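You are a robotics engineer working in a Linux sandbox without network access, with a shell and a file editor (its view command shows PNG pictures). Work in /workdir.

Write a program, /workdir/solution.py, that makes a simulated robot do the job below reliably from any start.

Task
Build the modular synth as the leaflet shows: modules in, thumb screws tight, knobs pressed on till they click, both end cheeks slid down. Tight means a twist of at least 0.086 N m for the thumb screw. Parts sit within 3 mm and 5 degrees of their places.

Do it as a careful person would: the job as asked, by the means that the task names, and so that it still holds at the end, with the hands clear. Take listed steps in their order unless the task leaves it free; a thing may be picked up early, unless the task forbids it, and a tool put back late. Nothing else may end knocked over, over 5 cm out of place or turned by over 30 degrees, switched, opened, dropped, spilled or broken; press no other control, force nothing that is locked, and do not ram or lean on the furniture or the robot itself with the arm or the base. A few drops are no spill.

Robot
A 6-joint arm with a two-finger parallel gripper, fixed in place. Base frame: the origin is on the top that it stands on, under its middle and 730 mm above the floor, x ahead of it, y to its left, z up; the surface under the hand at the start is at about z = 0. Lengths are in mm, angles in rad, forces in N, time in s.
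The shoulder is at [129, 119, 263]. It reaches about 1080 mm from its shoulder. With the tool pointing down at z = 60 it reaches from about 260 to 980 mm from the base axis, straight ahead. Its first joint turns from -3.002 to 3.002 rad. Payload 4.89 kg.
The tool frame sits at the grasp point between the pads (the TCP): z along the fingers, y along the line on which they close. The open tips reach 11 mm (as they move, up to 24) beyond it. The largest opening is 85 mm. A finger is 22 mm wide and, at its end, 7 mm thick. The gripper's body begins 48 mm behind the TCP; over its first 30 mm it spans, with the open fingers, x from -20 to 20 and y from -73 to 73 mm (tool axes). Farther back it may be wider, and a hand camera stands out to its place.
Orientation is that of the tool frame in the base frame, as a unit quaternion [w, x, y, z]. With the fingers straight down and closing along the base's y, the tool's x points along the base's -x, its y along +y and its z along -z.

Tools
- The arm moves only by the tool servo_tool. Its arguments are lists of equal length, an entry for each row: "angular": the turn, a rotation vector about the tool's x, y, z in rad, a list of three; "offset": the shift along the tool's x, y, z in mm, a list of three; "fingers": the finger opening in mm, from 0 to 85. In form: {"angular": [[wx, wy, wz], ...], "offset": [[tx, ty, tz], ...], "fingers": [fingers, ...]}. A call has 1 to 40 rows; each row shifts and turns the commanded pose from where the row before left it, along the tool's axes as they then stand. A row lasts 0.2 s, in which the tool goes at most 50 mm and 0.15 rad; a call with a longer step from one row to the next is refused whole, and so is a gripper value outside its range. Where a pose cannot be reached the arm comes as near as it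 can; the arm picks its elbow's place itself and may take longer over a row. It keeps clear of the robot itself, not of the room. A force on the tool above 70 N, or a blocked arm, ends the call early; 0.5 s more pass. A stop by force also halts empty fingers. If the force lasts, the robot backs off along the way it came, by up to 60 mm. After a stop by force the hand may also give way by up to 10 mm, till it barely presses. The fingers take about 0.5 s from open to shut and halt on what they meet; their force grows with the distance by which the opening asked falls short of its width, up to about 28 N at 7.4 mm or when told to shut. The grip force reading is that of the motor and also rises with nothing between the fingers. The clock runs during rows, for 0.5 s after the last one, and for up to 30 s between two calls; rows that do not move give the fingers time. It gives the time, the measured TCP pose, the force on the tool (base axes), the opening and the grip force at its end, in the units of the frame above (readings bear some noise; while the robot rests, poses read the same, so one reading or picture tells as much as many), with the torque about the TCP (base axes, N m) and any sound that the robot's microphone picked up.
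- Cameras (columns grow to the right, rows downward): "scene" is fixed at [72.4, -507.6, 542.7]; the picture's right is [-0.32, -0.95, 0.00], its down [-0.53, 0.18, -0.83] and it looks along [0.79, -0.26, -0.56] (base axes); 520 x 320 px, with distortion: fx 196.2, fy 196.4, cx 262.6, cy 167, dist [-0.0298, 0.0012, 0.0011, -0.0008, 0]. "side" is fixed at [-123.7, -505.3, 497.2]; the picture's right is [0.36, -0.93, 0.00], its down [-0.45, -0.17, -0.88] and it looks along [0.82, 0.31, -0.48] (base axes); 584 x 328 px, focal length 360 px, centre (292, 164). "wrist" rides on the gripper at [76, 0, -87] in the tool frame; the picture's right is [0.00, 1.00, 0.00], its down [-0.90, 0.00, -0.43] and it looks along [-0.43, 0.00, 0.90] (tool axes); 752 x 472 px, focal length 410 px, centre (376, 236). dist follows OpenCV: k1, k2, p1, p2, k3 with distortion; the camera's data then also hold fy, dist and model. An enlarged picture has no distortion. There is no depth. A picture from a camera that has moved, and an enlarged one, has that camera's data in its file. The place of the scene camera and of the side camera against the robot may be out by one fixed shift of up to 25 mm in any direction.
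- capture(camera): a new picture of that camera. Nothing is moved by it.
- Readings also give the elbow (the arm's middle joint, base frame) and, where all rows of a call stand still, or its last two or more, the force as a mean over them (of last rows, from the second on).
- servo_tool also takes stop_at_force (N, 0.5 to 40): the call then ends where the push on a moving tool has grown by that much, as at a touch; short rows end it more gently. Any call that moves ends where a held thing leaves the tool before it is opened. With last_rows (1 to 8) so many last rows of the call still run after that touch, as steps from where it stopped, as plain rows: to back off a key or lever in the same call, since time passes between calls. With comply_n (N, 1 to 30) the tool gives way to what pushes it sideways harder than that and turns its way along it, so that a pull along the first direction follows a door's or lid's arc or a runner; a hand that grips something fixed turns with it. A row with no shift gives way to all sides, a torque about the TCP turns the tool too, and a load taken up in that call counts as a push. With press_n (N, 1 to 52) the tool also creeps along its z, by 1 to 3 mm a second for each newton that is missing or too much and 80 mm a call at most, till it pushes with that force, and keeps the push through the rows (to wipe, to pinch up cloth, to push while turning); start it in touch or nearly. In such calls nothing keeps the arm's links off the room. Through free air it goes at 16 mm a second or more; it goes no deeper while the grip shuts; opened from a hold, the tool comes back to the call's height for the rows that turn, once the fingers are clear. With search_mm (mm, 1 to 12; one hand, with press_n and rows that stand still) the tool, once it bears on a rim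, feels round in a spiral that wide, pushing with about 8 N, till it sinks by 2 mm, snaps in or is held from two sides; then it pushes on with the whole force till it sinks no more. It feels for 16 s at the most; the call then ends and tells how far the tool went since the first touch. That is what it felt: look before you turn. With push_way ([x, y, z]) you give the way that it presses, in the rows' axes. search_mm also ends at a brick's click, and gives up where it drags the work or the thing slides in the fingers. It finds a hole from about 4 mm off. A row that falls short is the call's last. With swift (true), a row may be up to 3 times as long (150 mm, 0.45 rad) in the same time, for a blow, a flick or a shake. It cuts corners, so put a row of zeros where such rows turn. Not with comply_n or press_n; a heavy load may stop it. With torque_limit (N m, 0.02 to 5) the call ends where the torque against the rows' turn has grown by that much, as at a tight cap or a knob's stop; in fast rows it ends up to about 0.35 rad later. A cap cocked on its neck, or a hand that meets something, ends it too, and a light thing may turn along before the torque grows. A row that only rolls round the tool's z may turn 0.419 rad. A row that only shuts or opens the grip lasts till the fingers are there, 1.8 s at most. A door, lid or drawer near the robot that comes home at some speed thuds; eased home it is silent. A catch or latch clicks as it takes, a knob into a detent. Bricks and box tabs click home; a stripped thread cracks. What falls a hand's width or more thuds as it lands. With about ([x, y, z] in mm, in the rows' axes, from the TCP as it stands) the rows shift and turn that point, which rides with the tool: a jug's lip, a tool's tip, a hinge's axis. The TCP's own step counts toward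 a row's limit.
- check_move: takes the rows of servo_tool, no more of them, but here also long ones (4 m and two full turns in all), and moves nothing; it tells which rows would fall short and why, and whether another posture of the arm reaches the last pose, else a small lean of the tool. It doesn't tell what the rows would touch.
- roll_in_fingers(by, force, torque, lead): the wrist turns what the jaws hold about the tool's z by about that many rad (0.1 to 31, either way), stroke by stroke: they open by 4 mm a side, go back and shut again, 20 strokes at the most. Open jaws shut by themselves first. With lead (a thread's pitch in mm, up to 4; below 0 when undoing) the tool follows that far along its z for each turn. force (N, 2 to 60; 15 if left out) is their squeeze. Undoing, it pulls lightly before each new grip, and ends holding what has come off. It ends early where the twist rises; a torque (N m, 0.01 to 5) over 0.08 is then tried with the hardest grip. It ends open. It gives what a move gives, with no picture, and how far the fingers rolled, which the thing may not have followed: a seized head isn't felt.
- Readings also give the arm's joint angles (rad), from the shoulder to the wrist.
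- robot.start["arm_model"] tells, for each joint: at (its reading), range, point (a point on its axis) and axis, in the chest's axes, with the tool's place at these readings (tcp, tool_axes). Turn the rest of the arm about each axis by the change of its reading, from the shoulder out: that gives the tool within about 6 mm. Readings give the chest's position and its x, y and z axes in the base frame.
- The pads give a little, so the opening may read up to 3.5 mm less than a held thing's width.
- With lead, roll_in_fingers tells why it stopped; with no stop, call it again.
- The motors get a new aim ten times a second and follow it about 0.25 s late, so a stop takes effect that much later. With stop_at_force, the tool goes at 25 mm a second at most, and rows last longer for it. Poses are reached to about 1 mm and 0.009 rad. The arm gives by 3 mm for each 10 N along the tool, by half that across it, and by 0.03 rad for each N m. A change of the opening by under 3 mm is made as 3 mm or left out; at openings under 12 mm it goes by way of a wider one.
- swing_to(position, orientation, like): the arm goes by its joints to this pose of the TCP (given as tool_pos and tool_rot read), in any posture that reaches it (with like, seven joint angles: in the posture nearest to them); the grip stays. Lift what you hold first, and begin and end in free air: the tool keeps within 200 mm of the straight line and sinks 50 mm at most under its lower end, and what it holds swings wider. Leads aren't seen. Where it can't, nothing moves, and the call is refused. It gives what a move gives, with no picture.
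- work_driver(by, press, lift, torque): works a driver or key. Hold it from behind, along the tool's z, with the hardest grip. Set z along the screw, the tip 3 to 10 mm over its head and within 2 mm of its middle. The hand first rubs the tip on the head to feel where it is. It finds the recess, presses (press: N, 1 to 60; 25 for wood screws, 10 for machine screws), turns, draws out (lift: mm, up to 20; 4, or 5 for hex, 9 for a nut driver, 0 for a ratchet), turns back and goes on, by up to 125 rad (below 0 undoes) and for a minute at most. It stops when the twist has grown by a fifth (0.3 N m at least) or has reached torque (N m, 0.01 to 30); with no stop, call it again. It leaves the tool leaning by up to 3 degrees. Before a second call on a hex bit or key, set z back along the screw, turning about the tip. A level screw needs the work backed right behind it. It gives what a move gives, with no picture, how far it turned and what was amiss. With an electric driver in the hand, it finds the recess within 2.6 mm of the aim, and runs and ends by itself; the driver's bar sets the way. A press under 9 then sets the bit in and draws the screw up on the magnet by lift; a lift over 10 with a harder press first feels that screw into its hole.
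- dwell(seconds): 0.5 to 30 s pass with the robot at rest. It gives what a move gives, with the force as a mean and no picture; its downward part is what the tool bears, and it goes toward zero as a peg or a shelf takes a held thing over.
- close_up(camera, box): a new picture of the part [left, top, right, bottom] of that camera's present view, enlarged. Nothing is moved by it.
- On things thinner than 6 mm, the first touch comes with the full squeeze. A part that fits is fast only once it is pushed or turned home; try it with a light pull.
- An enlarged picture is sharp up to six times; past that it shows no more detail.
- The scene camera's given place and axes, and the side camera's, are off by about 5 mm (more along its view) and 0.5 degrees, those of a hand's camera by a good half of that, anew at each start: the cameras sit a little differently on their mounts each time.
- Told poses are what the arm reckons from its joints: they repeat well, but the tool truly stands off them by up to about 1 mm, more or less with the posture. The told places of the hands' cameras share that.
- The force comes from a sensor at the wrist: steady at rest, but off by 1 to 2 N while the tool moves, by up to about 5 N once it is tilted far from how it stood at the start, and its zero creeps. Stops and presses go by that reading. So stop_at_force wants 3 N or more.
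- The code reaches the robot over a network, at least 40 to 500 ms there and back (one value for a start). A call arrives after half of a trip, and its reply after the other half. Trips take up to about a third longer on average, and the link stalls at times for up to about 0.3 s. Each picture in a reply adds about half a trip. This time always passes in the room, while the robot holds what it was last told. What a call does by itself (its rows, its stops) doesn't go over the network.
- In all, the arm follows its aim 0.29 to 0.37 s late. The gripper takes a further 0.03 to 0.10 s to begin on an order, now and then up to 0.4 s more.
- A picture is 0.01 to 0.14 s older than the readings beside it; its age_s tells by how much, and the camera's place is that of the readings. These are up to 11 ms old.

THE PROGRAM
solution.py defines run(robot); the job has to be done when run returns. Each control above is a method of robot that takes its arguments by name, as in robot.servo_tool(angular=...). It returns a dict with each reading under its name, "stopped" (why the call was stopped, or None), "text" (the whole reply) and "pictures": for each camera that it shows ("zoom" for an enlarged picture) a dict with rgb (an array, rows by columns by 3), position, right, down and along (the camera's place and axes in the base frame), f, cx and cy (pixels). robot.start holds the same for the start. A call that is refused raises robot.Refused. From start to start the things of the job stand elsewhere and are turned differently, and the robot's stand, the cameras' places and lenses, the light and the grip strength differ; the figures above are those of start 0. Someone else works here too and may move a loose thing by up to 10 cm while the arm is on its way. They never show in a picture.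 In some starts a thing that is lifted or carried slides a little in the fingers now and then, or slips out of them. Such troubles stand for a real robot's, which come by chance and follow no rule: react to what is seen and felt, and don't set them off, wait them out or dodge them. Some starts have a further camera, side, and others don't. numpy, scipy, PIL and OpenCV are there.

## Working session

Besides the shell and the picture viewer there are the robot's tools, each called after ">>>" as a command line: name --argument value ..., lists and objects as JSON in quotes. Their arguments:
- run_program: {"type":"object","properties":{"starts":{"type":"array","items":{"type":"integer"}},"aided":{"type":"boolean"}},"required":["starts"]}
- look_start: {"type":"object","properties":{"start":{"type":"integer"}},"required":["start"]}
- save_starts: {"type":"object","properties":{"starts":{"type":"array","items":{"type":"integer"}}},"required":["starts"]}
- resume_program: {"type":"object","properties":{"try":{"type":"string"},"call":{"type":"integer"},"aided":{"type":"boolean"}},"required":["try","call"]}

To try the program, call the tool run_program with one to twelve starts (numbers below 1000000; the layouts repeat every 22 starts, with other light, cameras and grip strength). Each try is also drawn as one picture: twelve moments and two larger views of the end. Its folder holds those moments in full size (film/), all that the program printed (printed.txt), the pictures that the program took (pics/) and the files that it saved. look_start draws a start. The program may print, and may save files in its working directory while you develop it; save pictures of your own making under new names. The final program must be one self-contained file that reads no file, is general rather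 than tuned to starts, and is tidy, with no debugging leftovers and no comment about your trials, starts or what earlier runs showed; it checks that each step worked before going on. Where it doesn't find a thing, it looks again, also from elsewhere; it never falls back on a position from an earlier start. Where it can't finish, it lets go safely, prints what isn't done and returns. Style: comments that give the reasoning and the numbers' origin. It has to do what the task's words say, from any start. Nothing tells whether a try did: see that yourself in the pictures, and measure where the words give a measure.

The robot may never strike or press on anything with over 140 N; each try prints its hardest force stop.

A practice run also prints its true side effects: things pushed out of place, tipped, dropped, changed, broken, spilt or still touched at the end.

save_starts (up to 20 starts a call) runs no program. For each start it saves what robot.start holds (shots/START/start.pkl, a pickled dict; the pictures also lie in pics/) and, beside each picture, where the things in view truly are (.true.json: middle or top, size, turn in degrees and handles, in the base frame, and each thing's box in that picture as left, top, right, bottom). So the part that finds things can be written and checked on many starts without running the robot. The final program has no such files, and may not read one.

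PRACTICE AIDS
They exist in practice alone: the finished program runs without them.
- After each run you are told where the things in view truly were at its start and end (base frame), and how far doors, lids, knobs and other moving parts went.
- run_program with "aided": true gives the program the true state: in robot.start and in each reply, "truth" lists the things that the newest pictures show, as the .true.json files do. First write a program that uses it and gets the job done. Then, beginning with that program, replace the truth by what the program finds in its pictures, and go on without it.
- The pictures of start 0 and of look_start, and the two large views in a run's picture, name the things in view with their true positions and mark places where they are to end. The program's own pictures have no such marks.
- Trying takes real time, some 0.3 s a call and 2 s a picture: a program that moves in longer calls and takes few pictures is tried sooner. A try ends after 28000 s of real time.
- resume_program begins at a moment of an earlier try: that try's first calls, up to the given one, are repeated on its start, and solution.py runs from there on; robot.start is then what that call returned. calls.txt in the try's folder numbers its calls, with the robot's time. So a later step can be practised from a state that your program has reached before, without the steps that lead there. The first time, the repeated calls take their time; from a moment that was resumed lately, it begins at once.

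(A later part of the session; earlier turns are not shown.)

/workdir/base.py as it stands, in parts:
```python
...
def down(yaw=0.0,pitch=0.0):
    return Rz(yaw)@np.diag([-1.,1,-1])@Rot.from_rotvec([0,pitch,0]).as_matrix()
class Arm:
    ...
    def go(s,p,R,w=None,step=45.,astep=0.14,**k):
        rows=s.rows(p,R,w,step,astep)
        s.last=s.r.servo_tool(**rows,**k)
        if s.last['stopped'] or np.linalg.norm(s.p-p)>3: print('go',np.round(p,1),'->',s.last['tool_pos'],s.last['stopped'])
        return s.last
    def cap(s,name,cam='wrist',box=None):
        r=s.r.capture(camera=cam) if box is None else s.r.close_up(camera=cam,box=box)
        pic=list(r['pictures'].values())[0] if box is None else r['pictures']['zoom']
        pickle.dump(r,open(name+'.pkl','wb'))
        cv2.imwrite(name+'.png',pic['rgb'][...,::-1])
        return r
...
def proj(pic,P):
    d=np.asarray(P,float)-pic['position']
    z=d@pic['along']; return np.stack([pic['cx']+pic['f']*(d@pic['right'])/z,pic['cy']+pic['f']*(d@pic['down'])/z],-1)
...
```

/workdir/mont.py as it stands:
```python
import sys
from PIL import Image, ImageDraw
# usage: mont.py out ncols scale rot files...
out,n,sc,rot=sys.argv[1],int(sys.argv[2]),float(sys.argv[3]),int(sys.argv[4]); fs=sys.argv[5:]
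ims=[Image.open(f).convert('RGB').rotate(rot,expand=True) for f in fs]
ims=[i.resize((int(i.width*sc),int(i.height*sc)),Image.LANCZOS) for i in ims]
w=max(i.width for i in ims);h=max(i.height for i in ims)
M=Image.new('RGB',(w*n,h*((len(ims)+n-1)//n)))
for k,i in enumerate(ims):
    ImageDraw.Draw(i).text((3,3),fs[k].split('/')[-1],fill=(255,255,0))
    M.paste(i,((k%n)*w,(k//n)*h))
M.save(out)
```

View /workdir/v/a.png

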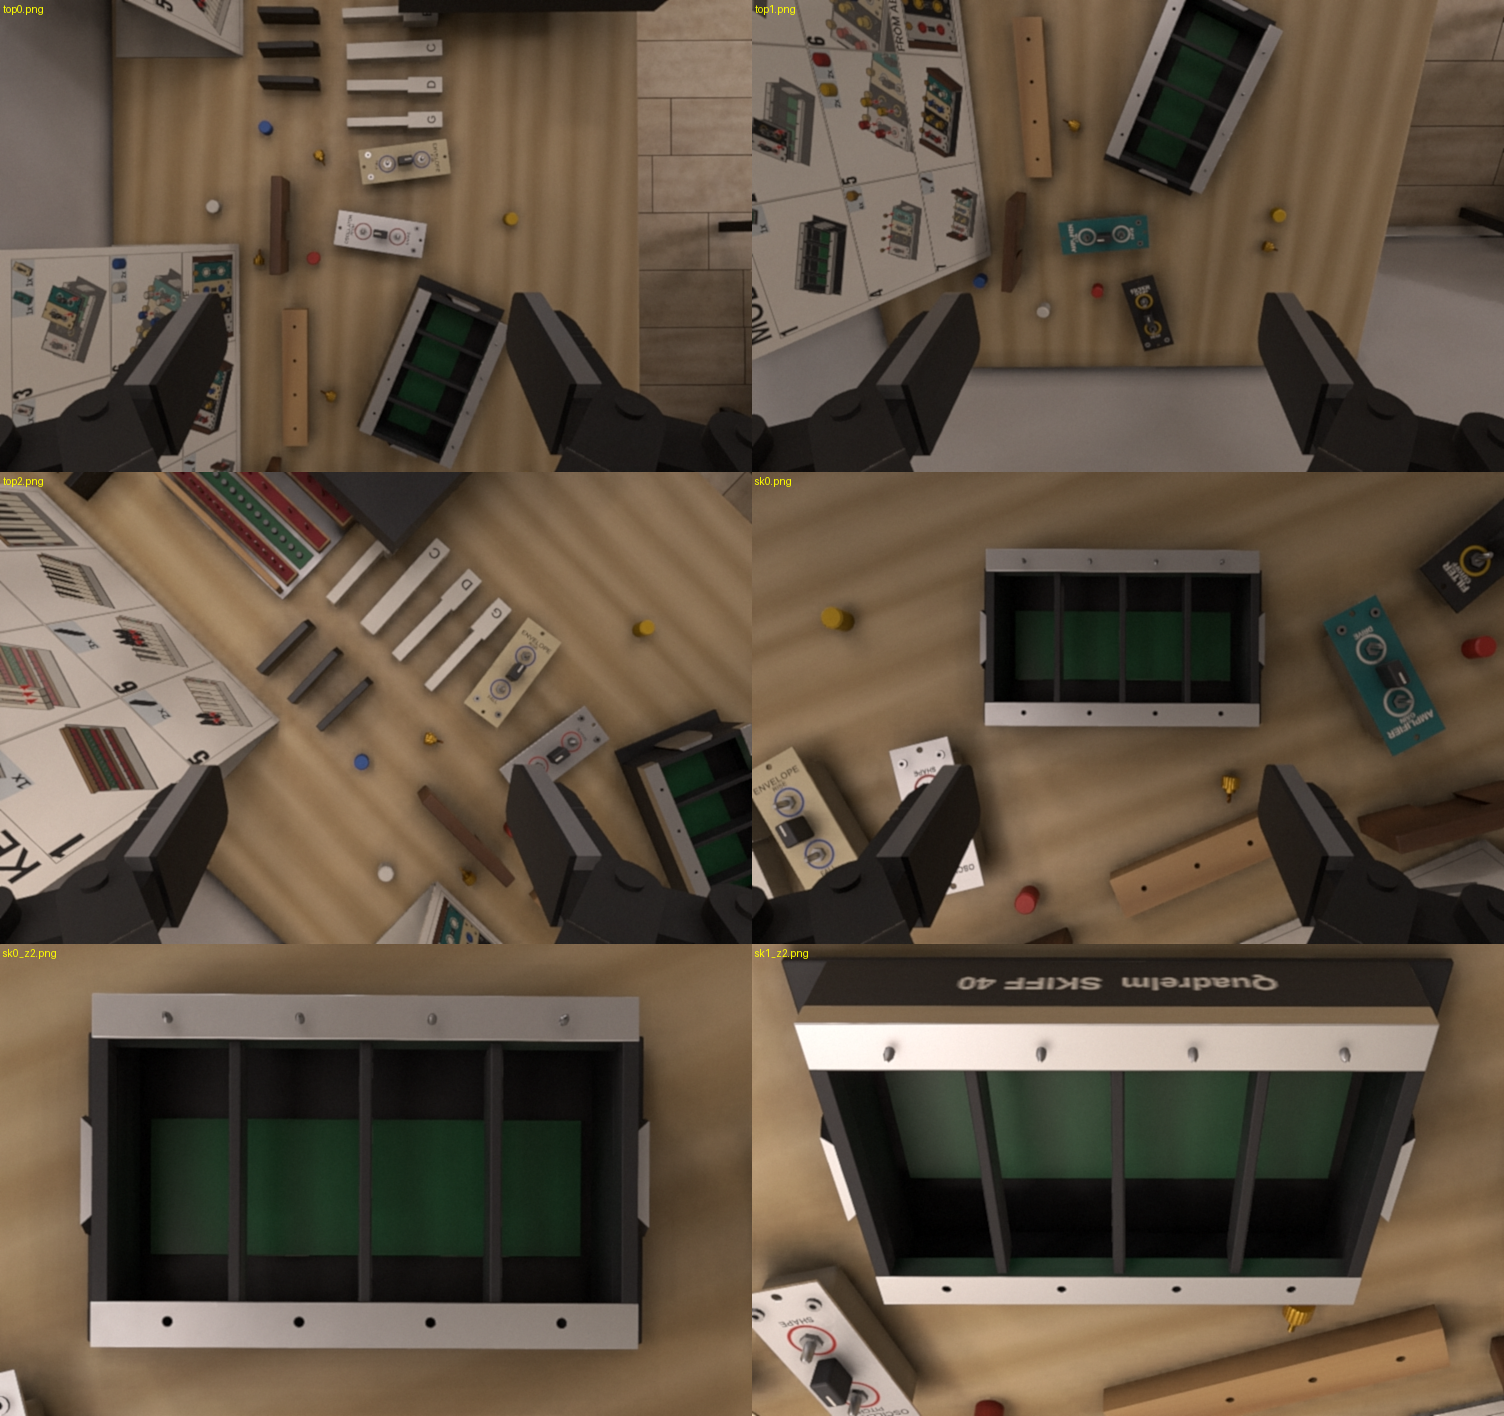

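View /workdir/v/b.png

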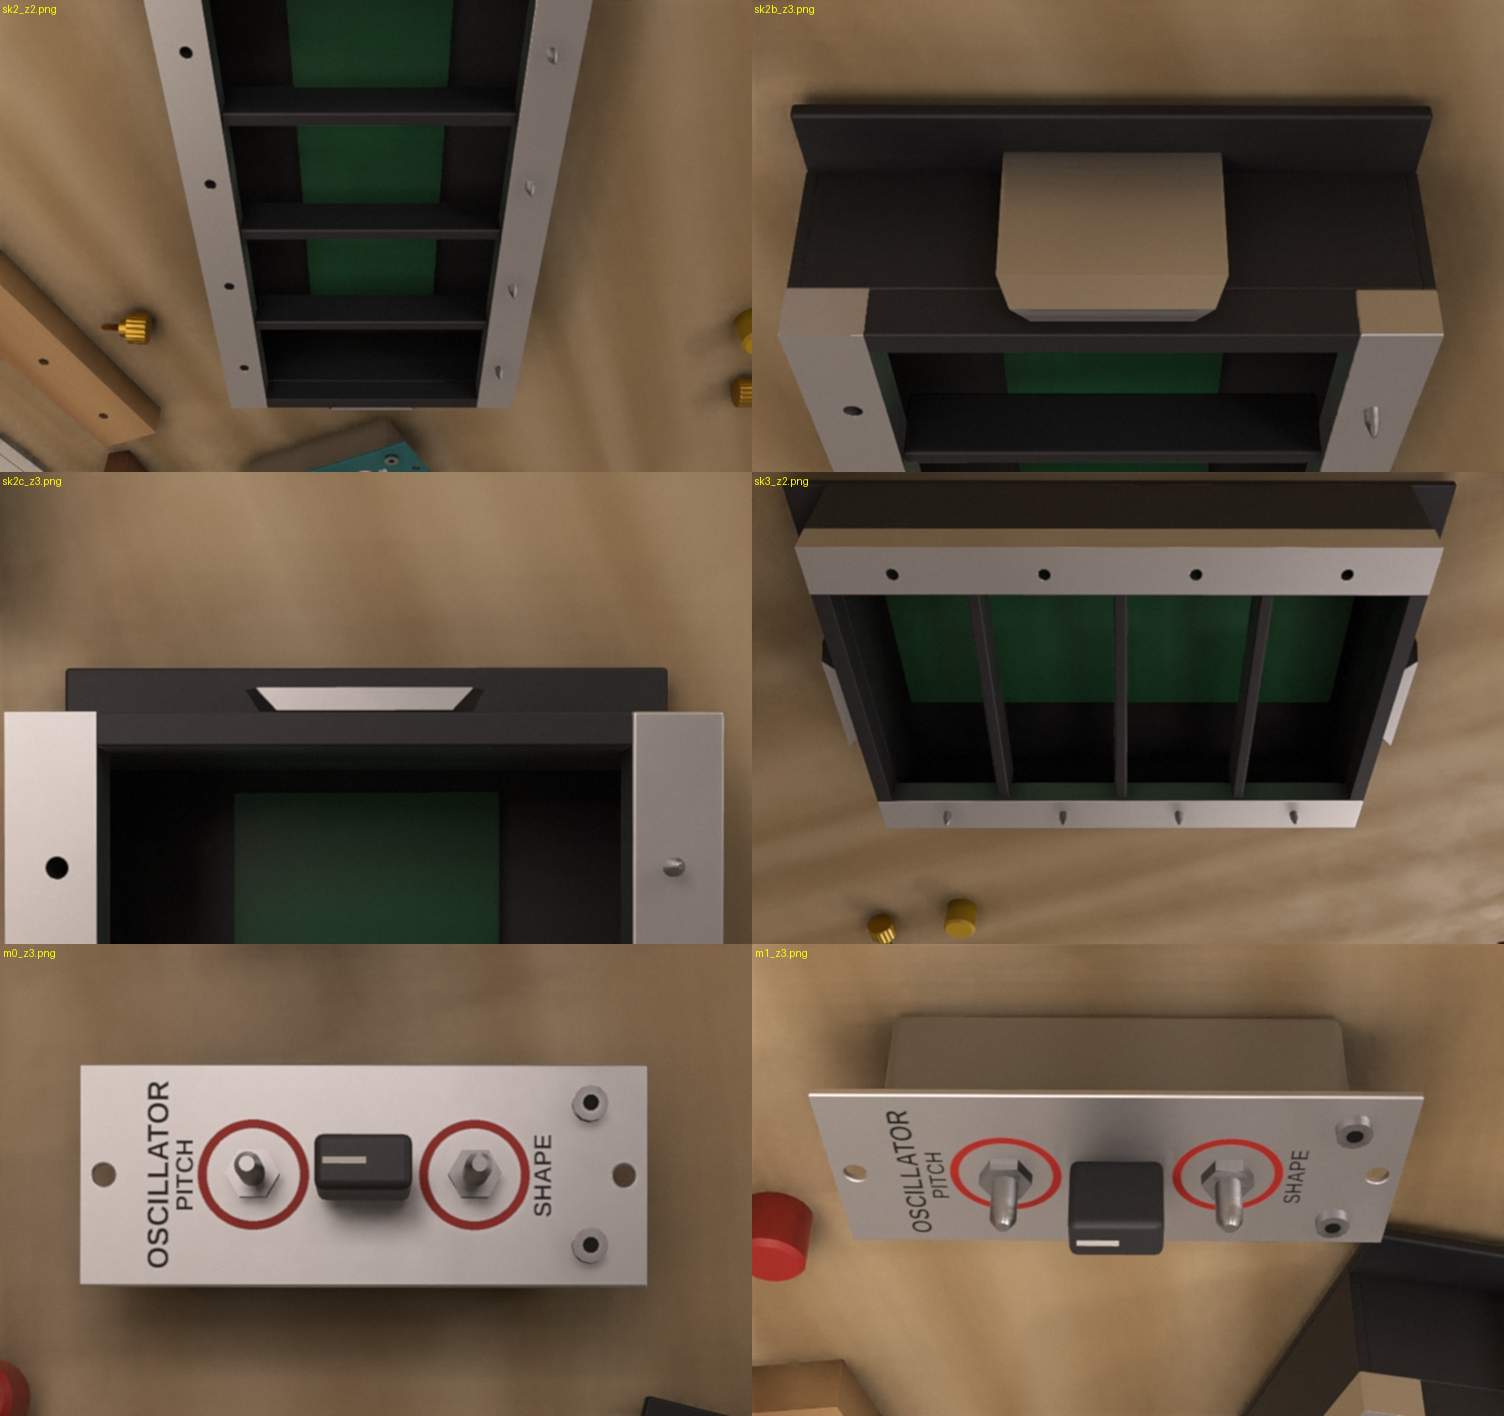

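View /workdir/v/c.png

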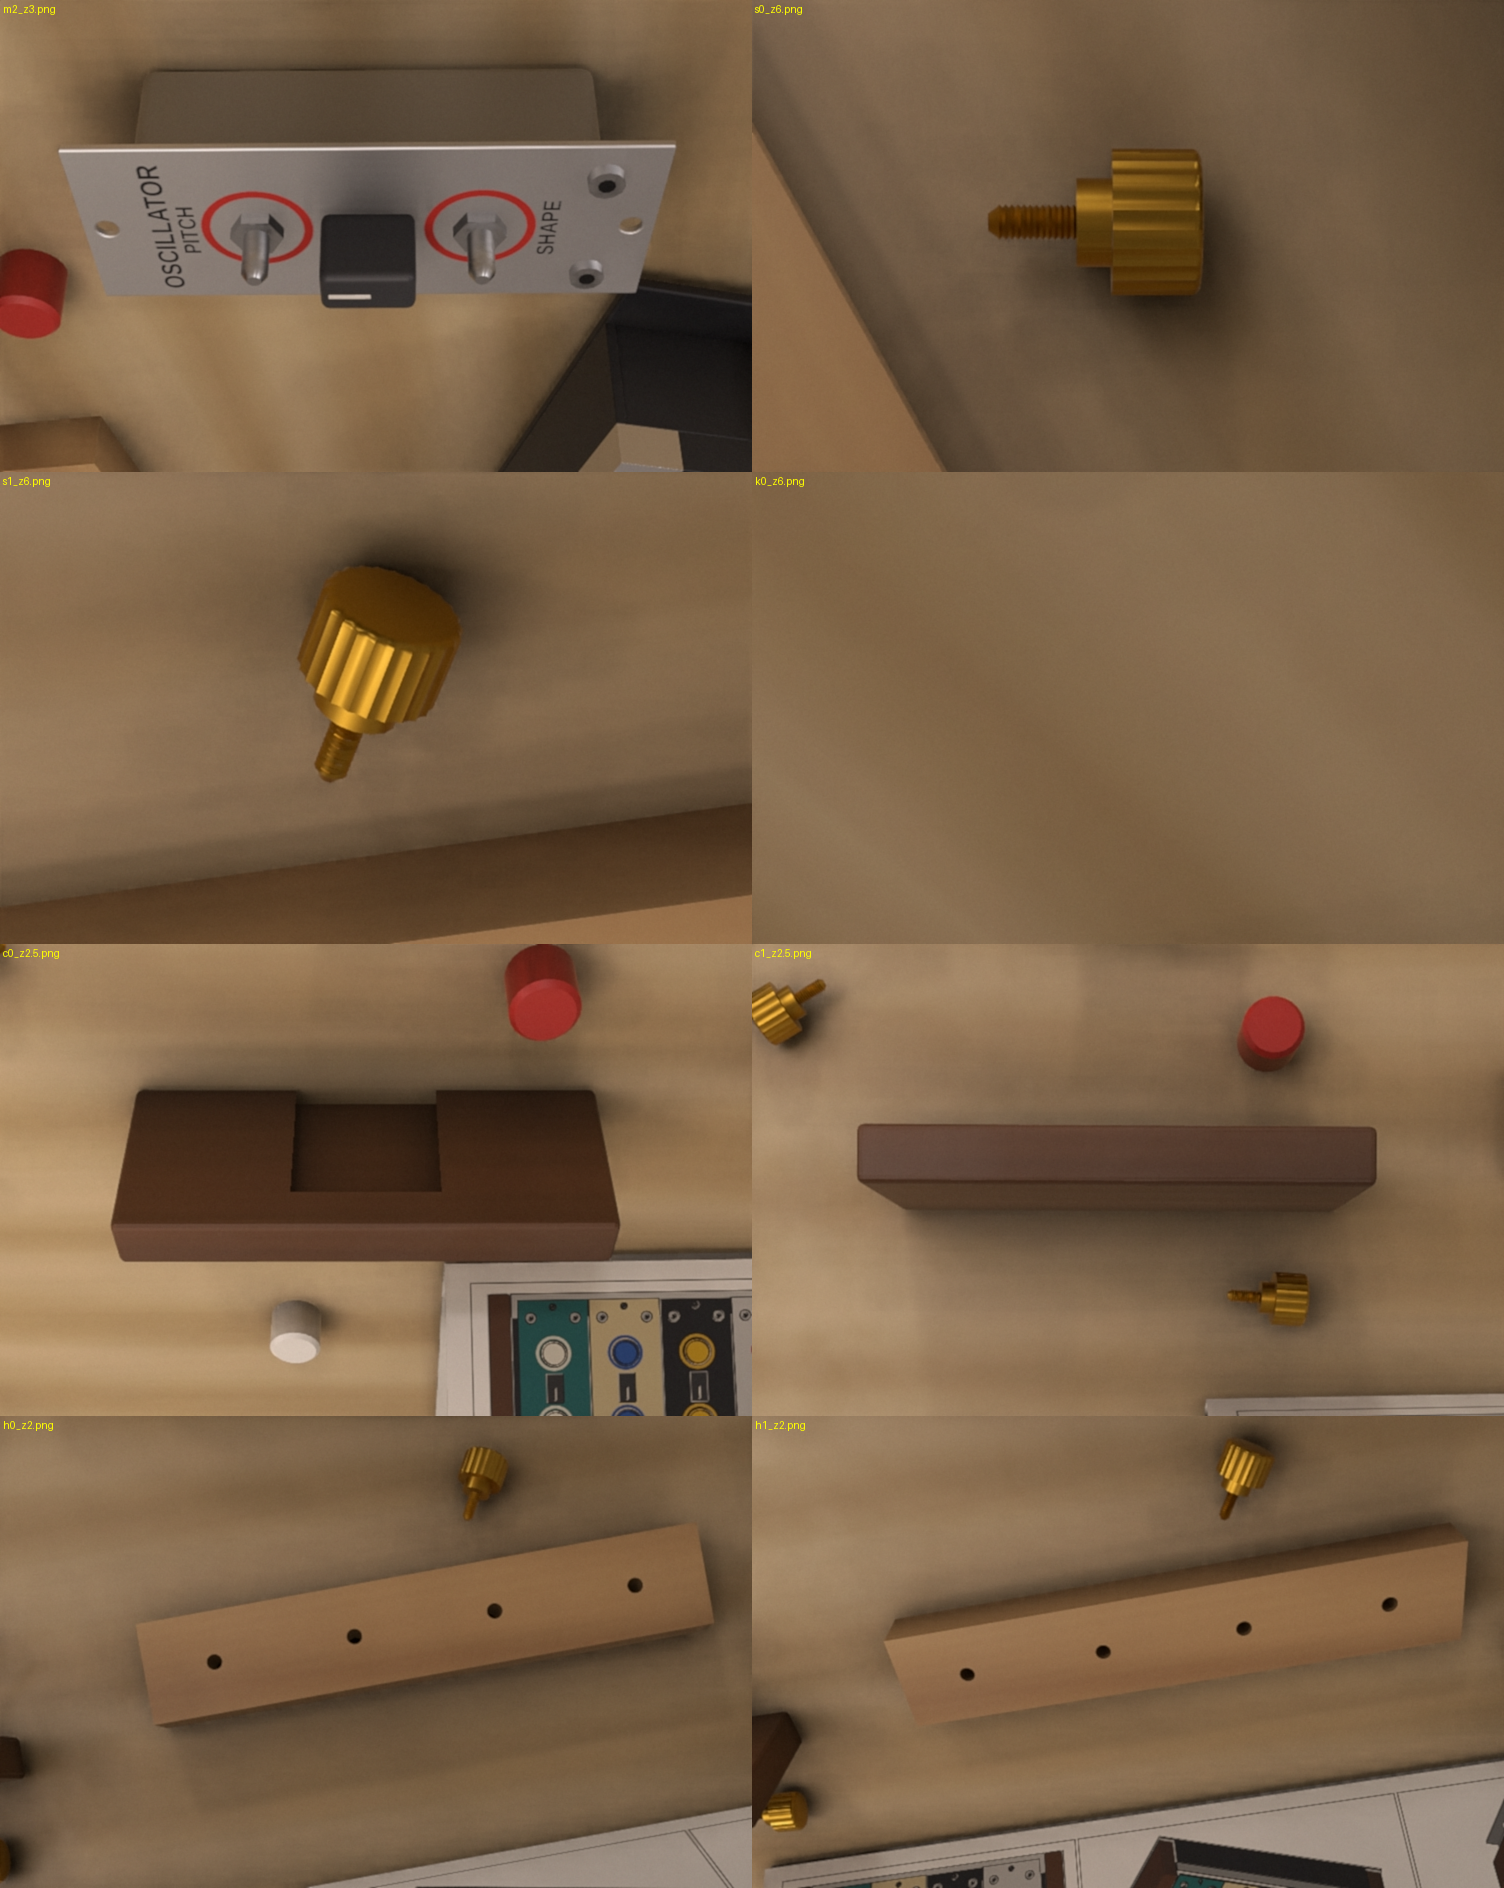

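```bash
cd /workdir; cat > t1.py <<'E'
import pickle,glob,numpy as np
from base import *
np.set_printoptions(precision=4,suppress=True,linewidth=200)
st=pickle.load(open('shots/0/start.pkl','rb')); m=st['arm_model']
def fk(q):
    R=np.eye(3);t=np.zeros(3)
    for i in range(7):
        a=np.array(m['axis'][i]);p=np.array(m['point'][i])
        if not a.any(): continue
        Ri=Rot.from_rotvec(a/np.linalg.norm(a)*(q[i]-m['at'][i])).as_matrix()
        t=t+R@(p-Ri@p);R=R@Ri
    return R@np.array(m['tcp'])+t+[0,0,263],R@np.array(m['tool_axes']).T
r=pickle.load(open('runs/005_start0/top0.pkl','rb')); print(list(r.keys()))
for f in sorted(glob.glob('runs/005_start0/*.pkl')):
    r=pickle.load(open(f,'rb')); pic=list(r['pictures'].values())[0]
    Rc=np.array([pic['right'],pic['down'],pic['along']]).T
    print(f.split('/')[-1],{k:r[k] for k in r if k in('tool_pos','joint angles')}, pic['position'])
print(r['truth'][:2] if 'truth' in r else None)
E
python3 t1.py | cut -c1-400
```

```text
['stopped', 'text', 'taken', 'truth', 'pictures']
c0_z2.5.pkl {} [ 439.  -174.5  240.2]
c1_z2.5.pkl {} [ 435.  -434.2  324.4]
h0_z2.pkl {} [ 632.5 -416.5  304.7]
h1_z2.pkl {} [ 663.1 -233.8  277. ]
k0_z6.pkl {} [332.4  17.  185.5]
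m0_z3.pkl {} [ 492.7 -248.4  304.8]
m1_z3.pkl {} [ 235.6 -207.5  205.6]
m2_z3.pkl {} [ 237.1 -204.6  205.4]
s0_z6.pkl {} [ 725.6 -342.7  284.6]
s1_z6.pkl {} [ 714.7 -169.8  242.2]
sk0.pkl {} [ 629.6 -213.8  371.3]
sk0_z2.pkl {} [ 629.6 -213.8  371.3]
sk1_z2.pkl {} [732.9  25.7 300.4]
sk2_z2.pkl {} [458.4 -83.7 300.5]
sk2b_z3.pkl {} [359.7 -43.7 196.1]
sk2c_z3.pkl {} [ 582.5 -137.2  286.4]
sk3_z2.pkl {} [ 570.1 -358.9  300.3]
top0.pkl {} [ 449.8 -249.5  619.9]
top1.pkl {} [ 639.6 -250.3  584.6]
top2.pkl {} [ 249.7 -350.7  519.7]
[{'name': 'synth skiff', 'centre': [651.0, -166.0, 30.0], 'size': [248.0, 138.0, 59.0], 'yaw': 157.0, 'tilt': 0, 'foot_top_z': [0.0, 59.0]}, {'name': 'oscillator module', 'centre': [449.0, -241.0, 24.0], 'size': [50.0, 128.0, 47.0], 'yaw': 171.0, 'tilt': 0, 'foot_top_z': [0.0, 47.0]}]
```

```bash
cd /workdir; cat base.py > solution.py; cat >> solution.py <<'E'
def run(robot):
    a=Arm(robot); L=[]
    def rec(tag):
        L.append((tag,{k:v for k,v in a.last.items() if k not in('pictures','truth')}))
    def camrec(tag):
        r=robot.capture(camera='wrist'); pic=r['pictures']['wrist']
        L.append((tag,{k:v for k,v in pic.items() if k!='rgb'})); return r
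    def raw(tag,off,ang=(0,0,0),n=1,**k):
        a.last=robot.servo_tool(angular=[list(ang)]*n,offset=[list(off)]*n,fingers=[a.w]*n,**k); rec(tag)
    R=down(0); a.go([500,20,100],R); rec('go')
    for i in range(3): a.last=robot.dwell(seconds=0.5); rec('dwell')
    camrec('cam')
    for i in range(3): raw('zero',[0,0,0])
    for i in range(4): raw('y.3',[0,0.3,0])
    camrec('cam')
    for i in range(4): raw('x.3',[0.3,0,0])
    for i in range(4): raw('r.003',[0,0,0],[0,0,0.003])
    camrec('cam')
    for i in range(3): raw('y40',[0,40,0]); raw('y-40',[0,-40,0])
    for w in (85,60,40,28,16,0):
        a.go([500,20,32],R,w); raw('wait',[0,0,0],n=3)
        raw(f'touch{w}',[0,0,1.0],n=25,stop_at_force=4)
        if w==85: print(a.last['text'])
        a.last=robot.dwell(seconds=0.5); rec('dwell')
        raw('zero',[0,0,0])
        a.go([500,20,40],R)
    a.go([500,20,100],R,16)
    a.cap('f16')
    a.go([400,-150,200],down(-0.97+0.0),28); a.last=robot.dwell(seconds=0.5); rec('g0')
    r=a.cap('g0','side'); u,v=proj(r['pictures']['side'],[400,-150,270]); print(u,v)
    def sb(u,v,k): 
        w,h=584/k,328/k; l=min(max(u-w/2,0),584-w); t=min(max(v-h/2,0),328-h); return [int(l),int(t),int(l+w),int(t+h)]
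    a.cap('g0z','side',sb(u,v,2))
    for nm,yaw in (('g1',0.6),('g2',-0.97+np.pi)):
        a.go([400,-150,200],down(yaw),28); a.last=robot.dwell(seconds=0.5); rec(nm)
        a.cap(nm+'z','side',sb(u,v,2))
    pickle.dump(L,open('L.pkl','wb'))
E
```

```text
(no output)
```

>>> run_program --starts '[0]'

```text
start 0: the program ran to its end; ended at 94 s after 76 calls; force stops 0; side effects: none; picture: runs/006_start0/film.png
truly, at the start (base frame, mm): synth skiff middle [651.0, -166.0, 30.0], turned 157.0 degrees; oscillator module middle [449.0, -241.0, 24.0], turned 171.0 degrees; filter module middle [975.0, -212.0, 24.0], turned 107.0 degrees; envelope module middle [345.0, -206.0, 24.0], turned 7.0 degrees; amplifier module middle [843.0, -278.0, 24.0], turned -175.0 degrees; wooden end cheek middle [853.0, -409.0, 28.0], turned -99.0 degrees; wooden end cheek middle [436.0, -386.0, 28.0], turned -91.0 degrees; thumb screw middle [872.0, -26.0, 8.0], turned -110.0 degrees; thumb screw middle [688.0, -321.0, 8.0], turned 61.0 degrees; thumb screw middle [336.0, -329.0, 8.0], turned -150.0 degrees; thumb screw middle [482.0, -422.0, 8.0], turned -5.0 degrees; red knob middle [943.0, -291.0, 9.0], turned -23.0 degrees; red knob middle [484.0, -341.0, 9.0], turned 9.0 degrees; yellow knob middle [819.0, -22.0, 9.0], turned 63.0 degrees; yellow knob middle [428.0, -47.0, 9.0], turned 39.0 degrees; blue knob middle [289.0, -411.0, 9.0], turned -99.0 degrees
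truly, at the end (base frame, mm): synth skiff middle [651.0, -166.0, 30.0], turned 157.0 degrees; oscillator module middle [449.0, -241.0, 24.0], turned 171.0 degrees; filter module middle [975.0, -212.0, 24.0], turned 107.0 degrees; envelope module middle [345.0, -206.0, 24.0], turned 7.0 degrees; amplifier module middle [843.0, -278.0, 24.0], turned -175.0 degrees; wooden end cheek middle [853.0, -409.0, 28.0], turned -99.0 degrees; wooden end cheek middle [436.0, -386.0, 28.0], turned -91.0 degrees; thumb screw middle [872.0, -26.0, 8.0], turned -110.0 degrees; thumb screw middle [688.0, -321.0, 8.0], turned 61.0 degrees; thumb screw middle [336.0, -329.0, 8.0], turned -150.0 degrees; thumb screw middle [482.0, -422.0, 8.0], turned -5.0 degrees; red knob middle [943.0, -291.0, 9.0], turned -23.0 degrees; red knob middle [484.0, -341.0, 9.0], turned 9.0 degrees; yellow knob middle [819.0, -22.0, 9.0], turned 63.0 degrees; yellow knob middle [428.0, -47.0, 9.0], turned 39.0 degrees; blue knob middle [289.0, -411.0, 9.0], turned -99.0 degrees
t: 33.0
tool_pos: [500.2, 19.8, 10.7]
tool_rot: [-0.001, -0.001, 1.0, 0.0]
force: [0.3, -0.2, 1.1]
moment: [0.03, -0.01, 0.0]
gripper_width: 85.3
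grasp_force: 0.4
joint angles: [-0.264, 0.527, 0.0, 2.34, 2.866, 1.571, -0.265]
elbow: [267.8, -49.1, 630.0]
joints allow a turn about the tool's z of: [3.316, -2.793]
chest position: [0.1, -0.1, 263.1]
chest axes: [[1.0, 0.0, 0.0], [0.0, 1.0, 0.0], [0.0, 0.0, 1.0]]
stopped in row 24: the force on the tool changed by as much as was asked; the commanded pose now lies on the row's line, as far along as the tool got
210.8009753411335 108.864828457442
```

```bash
cd /workdir; cat > t2.py <<'E'
import pickle,glob,numpy as np
from base import *
np.set_printoptions(precision=2,suppress=True,linewidth=200)
exec(open('t1.py').read().split("r=pickle.load")[0].split('np.set_print')[1].split('\n',1)[1])
L=pickle.load(open('runs/006_start0/L.pkl','rb'))
print(L[0][1].keys())
for tag,r in L:
    if tag=='cam': print('   cam',r['position'],r['right'],r['along']*1000); continue
    p,R=fk(r['joint angles'])
    print(tag,r['t'],r['tool_pos'],r['tool_rot'],'fk',p-r['tool_pos'],r['force'],r['gripper_width'],r['grasp_force'],(r['stopped'] or '')[:20])
E
python3 t2.py | cut -c1-200; cd runs/006_start0; python3 ../../mont.py ../../v/a.png 2 1.2 0 g0z.png g1z.png g2z.png f16.png
```

```text
dict_keys(['stopped', 'text', 't', 'tool_pos', 'tool_rot', 'force', 'moment', 'gripper_width', 'grasp_force', 'joint angles', 'elbow', "joints allow a turn about the tool's z of", 'chest position', 'c
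go 1.9 [500.0, 20.5, 100.0] [-0.001, -0.001, 1.0, -0.001] fk [ 0.07 -0.57 -0.3 ] [-0.1, -0.2, 0.3] 85.3 0.1 
dwell 3.0 [499.8, 20.2, 100.1] [0.0, -0.001, 1.0, 0.0] fk [ 0.17 -0.36  0.02] [-0.1, -0.3, 0.4] 85.3 0.1 
dwell 4.1 [499.8, 20.2, 100.1] [0.0, -0.001, 1.0, 0.0] fk [ 0.17 -0.36  0.02] [-0.1, -0.5, 0.5] 85.3 0.1 
dwell 5.2 [499.9, 20.2, 100.1] [0.0, -0.001, 1.0, 0.0] fk [ 0.07 -0.36  0.02] [-0.3, -0.6, 0.3] 85.3 0.0 
   cam [423.   19.9 187.2] [-0.  1. -0.] [ 430.1   -1.4 -902.7]
zero 6.3 [499.9, 20.2, 100.1] [0.0, -0.001, 1.0, 0.0] fk [ 0.07 -0.36  0.02] [-0.1, -0.2, 0.6] 85.3 0.0 
zero 7.2 [499.9, 20.2, 100.1] [0.0, -0.001, 1.0, 0.0] fk [ 0.07 -0.36  0.02] [-0.1, -0.1, 0.3] 85.3 0.1 
zero 8.2 [499.8, 20.2, 100.1] [0.0, -0.001, 1.0, 0.0] fk [ 0.17 -0.36  0.02] [-0.2, -0.4, 0.5] 85.3 0.1 
y.3 9.1 [499.8, 20.2, 100.1] [0.0, -0.001, 1.0, 0.0] fk [ 0.17 -0.36  0.02] [-0.3, -0.4, 0.3] 85.3 0.2 
y.3 10.0 [499.8, 20.2, 100.1] [0.0, -0.001, 1.0, 0.0] fk [ 0.17 -0.36  0.02] [0.0, -0.3, 0.3] 85.3 0.0 
y.3 10.9 [500.2, 20.9, 100.0] [0.0, -0.001, 1.0, 0.0] fk [-0.27 -0.18  0.12] [0.2, -0.3, 0.5] 85.3 0.0 
y.3 11.9 [500.2, 20.9, 100.0] [0.0, -0.001, 1.0, 0.0] fk [-0.27 -0.18  0.12] [0.2, -0.4, 0.6] 85.3 0.0 
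   cam [423.3  20.6 186.9] [-0.  1. -0.] [ 430.1   -1.3 -902.7]
x.3 13.0 [500.2, 20.9, 100.0] [0.0, -0.001, 1.0, 0.0] fk [-0.27 -0.18  0.12] [0.0, -0.5, 0.5] 85.3 0.0 
x.3 13.9 [499.1, 21.3, 99.9] [0.0, -0.001, 1.0, 0.0] fk [ 0.5  -0.5   0.64] [0.2, -0.3, 0.4] 85.3 0.1 
x.3 14.8 [499.1, 21.3, 99.9] [0.0, -0.001, 1.0, 0.0] fk [ 0.5  -0.5   0.64] [0.1, 0.0, 0.6] 85.3 0.0 
x.3 15.7 [499.1, 21.3, 99.9] [0.0, -0.001, 1.0, 0.0] fk [ 0.5  -0.5   0.64] [0.1, -0.1, 0.5] 85.3 0.1 
r.003 16.7 [499.1, 21.3, 99.9] [0.0, -0.001, 1.0, 0.0] fk [ 0.5  -0.5   0.64] [-0.1, -0.1, 0.6] 85.3 0.0 
r.003 17.6 [499.1, 21.3, 99.9] [0.0, 0.004, 1.0, 0.0] fk [ 0.5  -0.5   0.64] [0.4, -0.5, 0.2] 85.3 0.1 
r.003 18.5 [499.1, 21.3, 99.9] [0.0, 0.004, 1.0, 0.0] fk [ 0.19 -0.41 -0.2 ] [0.2, -0.3, 0.3] 85.3 0.0 
r.003 19.4 [499.1, 21.3, 99.9] [0.0, 0.004, 1.0, 0.0] fk [ 0.5  -0.5   0.64] [0.2, -0.4, 0.4] 85.3 0.0 
   cam [422.4  21.6 186.9] [ 0.01  1.   -0.  ] [ 430.3   -4.9 -902.6]
y40 20.5 [499.0, 61.1, 100.1] [0.0, 0.004, 1.0, -0.002] fk [0.6  0.34 0.51] [0.2, -0.1, 0.0] 85.3 0.1 
y-40 21.5 [498.4, 20.9, 99.9] [0.0, 0.008, 1.0, 0.001] fk [ 0.26 -0.21  0.02] [-0.1, 0.0, 0.5] 85.3 0.1 
y40 22.4 [498.9, 61.4, 99.8] [0.0, 0.008, 1.0, -0.002] fk [-0.31 -0.65  0.19] [0.1, -0.1, 0.0] 85.3 0.0 
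y-40 23.3 [498.7, 20.9, 100.7] [0.0, 0.008, 1.0, 0.001] fk [-0.19 -0.17 -0.14] [0.4, 0.1, 0.5] 85.3 0.1 
y40 24.2 [499.2, 60.9, 100.6] [0.0, 0.008, 1.0, -0.002] fk [ 0.05 -0.26 -0.19] [0.1, -0.2, 0.3] 85.3 0.0 
y-40 25.2 [498.9, 21.3, 100.4] [0.0, 0.008, 1.0, 0.001] fk [-0.7  -0.48 -0.68] [0.2, 0.3, 0.1] 85.3 0.1 
wait 27.6 [499.5, 20.1, 31.4] [-0.001, -0.001, 1.0, 0.0] fk [ 0.52 -0.28 -0.1 ] [0.2, 0.0, 0.2] 85.3 0.0 
touch85 33.0 [500.2, 19.8, 10.7] [-0.001, -0.001, 1.0, 0.0] fk [ 0.07 -0.05  0.2 ] [0.3, -0.2, 1.1] 85.3 0.4 stopped in row 24: t
dwell 34.0 [500.2, 19.8, 10.8] [-0.001, -0.001, 1.0, 0.0] fk [ 0.07 -0.05  0.1 ] [0.2, 0.2, 0.9] 85.3 0.4 
zero 35.0 [500.1, 19.9, 10.8] [-0.001, -0.001, 1.0, 0.0] fk [ 0.17 -0.15  0.1 ] [0.2, -0.2, 0.9] 85.3 0.5 
wait 38.8 [500.4, 19.8, 31.9] [-0.001, -0.001, 1.0, 0.0] fk [ 0.42 -0.2   0.37] [0.1, -0.2, 0.2] 60.0 0.1 
touch60 42.5 [500.7, 19.6, 18.7] [0.0, -0.001, 1.0, 0.0] fk [0.07 0.02 0.  ] [0.0, 0.2, 0.7] 60.0 0.5 stopped in row 15: t
dwell 43.6 [500.6, 19.6, 18.7] [-0.001, -0.001, 1.0, 0.0] fk [0.17 0.02 0.  ] [-0.2, 0.1, 0.5] 60.0 0.2 
zero 44.5 [500.6, 19.6, 18.7] [-0.001, -0.001, 1.0, 0.0] fk [0.17 0.02 0.  ] [-0.1, 0.1, 0.5] 60.0 0.1 
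wait 48.3 [500.5, 19.9, 32.1] [-0.001, 0.003, 1.0, 0.0] fk [-0.61 -0.04 -0.23] [-0.1, 0.2, 0.5] 40.0 0.0 
touch40 51.4 [500.7, 19.6, 22.2] [-0.001, 0.003, 1.0, 0.0] fk [-0.16  0.08  0.57] [-0.4, 0.2, 1.1] 40.0 0.0 stopped in row 13: t
dwell 52.5 [500.7, 19.6, 22.3] [-0.001, 0.003, 1.0, 0.0] fk [-0.16  0.08  0.47] [-0.4, 0.2, 0.6] 40.0 0.0 
zero 53.4 [500.7, 19.6, 22.3] [-0.001, 0.003, 1.0, 0.0] fk [-0.16  0.08  0.47] [-0.2, 0.1, 0.4] 40.0 0.0 
wait 57.2 [499.7, 19.8, 32.6] [-0.001, -0.001, 1.0, 0.0] fk [ 0.53 -0.47  0.07] [-0.1, -0.3, 0.5] 28.1 0.1 
touch28 60.0 [499.8, 19.6, 23.5] [-0.001, -0.001, 1.0, 0.0] fk [ 0.63 -0.32  0.21] [-0.1, 0.1, 0.7] 28.4 0.1 stopped in row 11: t
dwell 61.1 [499.8, 19.6, 23.5] [-0.001, -0.001, 1.0, 0.0] fk [ 0.63 -0.32  0.21] [0.0, -0.1, 0.5] 28.1 0.1 
zero 62.0 [499.8, 19.6, 23.5] [-0.001, -0.001, 1.0, 0.0] fk [ 0.63 -0.32  0.21] [-0.1, 0.2, 0.5] 28.4 0.1 
wait 65.8 [500.1, 19.7, 32.4] [-0.002, 0.003, 1.0, 0.0] fk [0.23 0.04 0.31] [0.2, -0.3, 0.6] 16.5 0.1 
touch16 68.5 [500.2, 19.6, 23.9] [-0.002, 0.003, 1.0, 0.0] fk [0.33 0.08 0.47] [0.1, -0.1, 0.8] 16.5 0.1 stopped in row 11: t
dwell 69.6 [500.2, 19.6, 23.9] [-0.002, 0.003, 1.0, 0.0] fk [-0.27 -0.26  0.28] [-0.1, -0.4, 0.5] 16.5 0.1 
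zero 70.5 [500.2, 19.6, 23.9] [-0.002, 0.003, 1.0, 0.0] fk [-0.14  0.21  0.27] [-0.1, -0.2, 0.5] 16.5 0.1 
wait 74.3 [499.9, 19.4, 32.2] [0.003, -0.001, 1.0, -0.001] fk [-0.39  0.13 -0.34] [0.0, -0.4, 0.5] 0.0 20.9 
touch0 77.3 [500.1, 19.5, 23.7] [0.003, -0.001, 1.0, -0.001] fk [-0.43 -0.02 -0.11] [-0.1, -0.5, 0.8] 0.0 21.4 stopped in row 12: t
dwell 78.4 [500.0, 19.5, 23.7] [0.003, -0.001, 1.0, -0.001] fk [-0.33 -0.02 -0.11] [0.1, -0.4, 0.7] 0.0 20.5 
zero 79.3 [500.0, 19.5, 23.7] [0.003, -0.001, 1.0, -0.001] fk [-0.33 -0.02 -0.11] [0.1, -0.4, 0.7] 0.0 20.7 
g0 84.8 [400.2, -150.0, 199.8] [-0.001, 0.466, 0.885, -0.001] fk [ 0.13 -0.88  0.42] [0.1, -0.3, 0.1] 28.1 0.0 
g1 89.3 [400.2, -149.9, 199.6] [-0.001, -0.293, 0.956, 0.0] fk [0.12 0.02 0.  ] [0.2, -0.5, 0.0] 28.1 0.0 
g2 93.7 [400.2, -149.8, 199.3] [-0.003, 0.885, -0.465, 0.004] fk [-0.08  0.52 -0.8 ] [0.3, -0.3, -0.1] 28.1 0.1 
```

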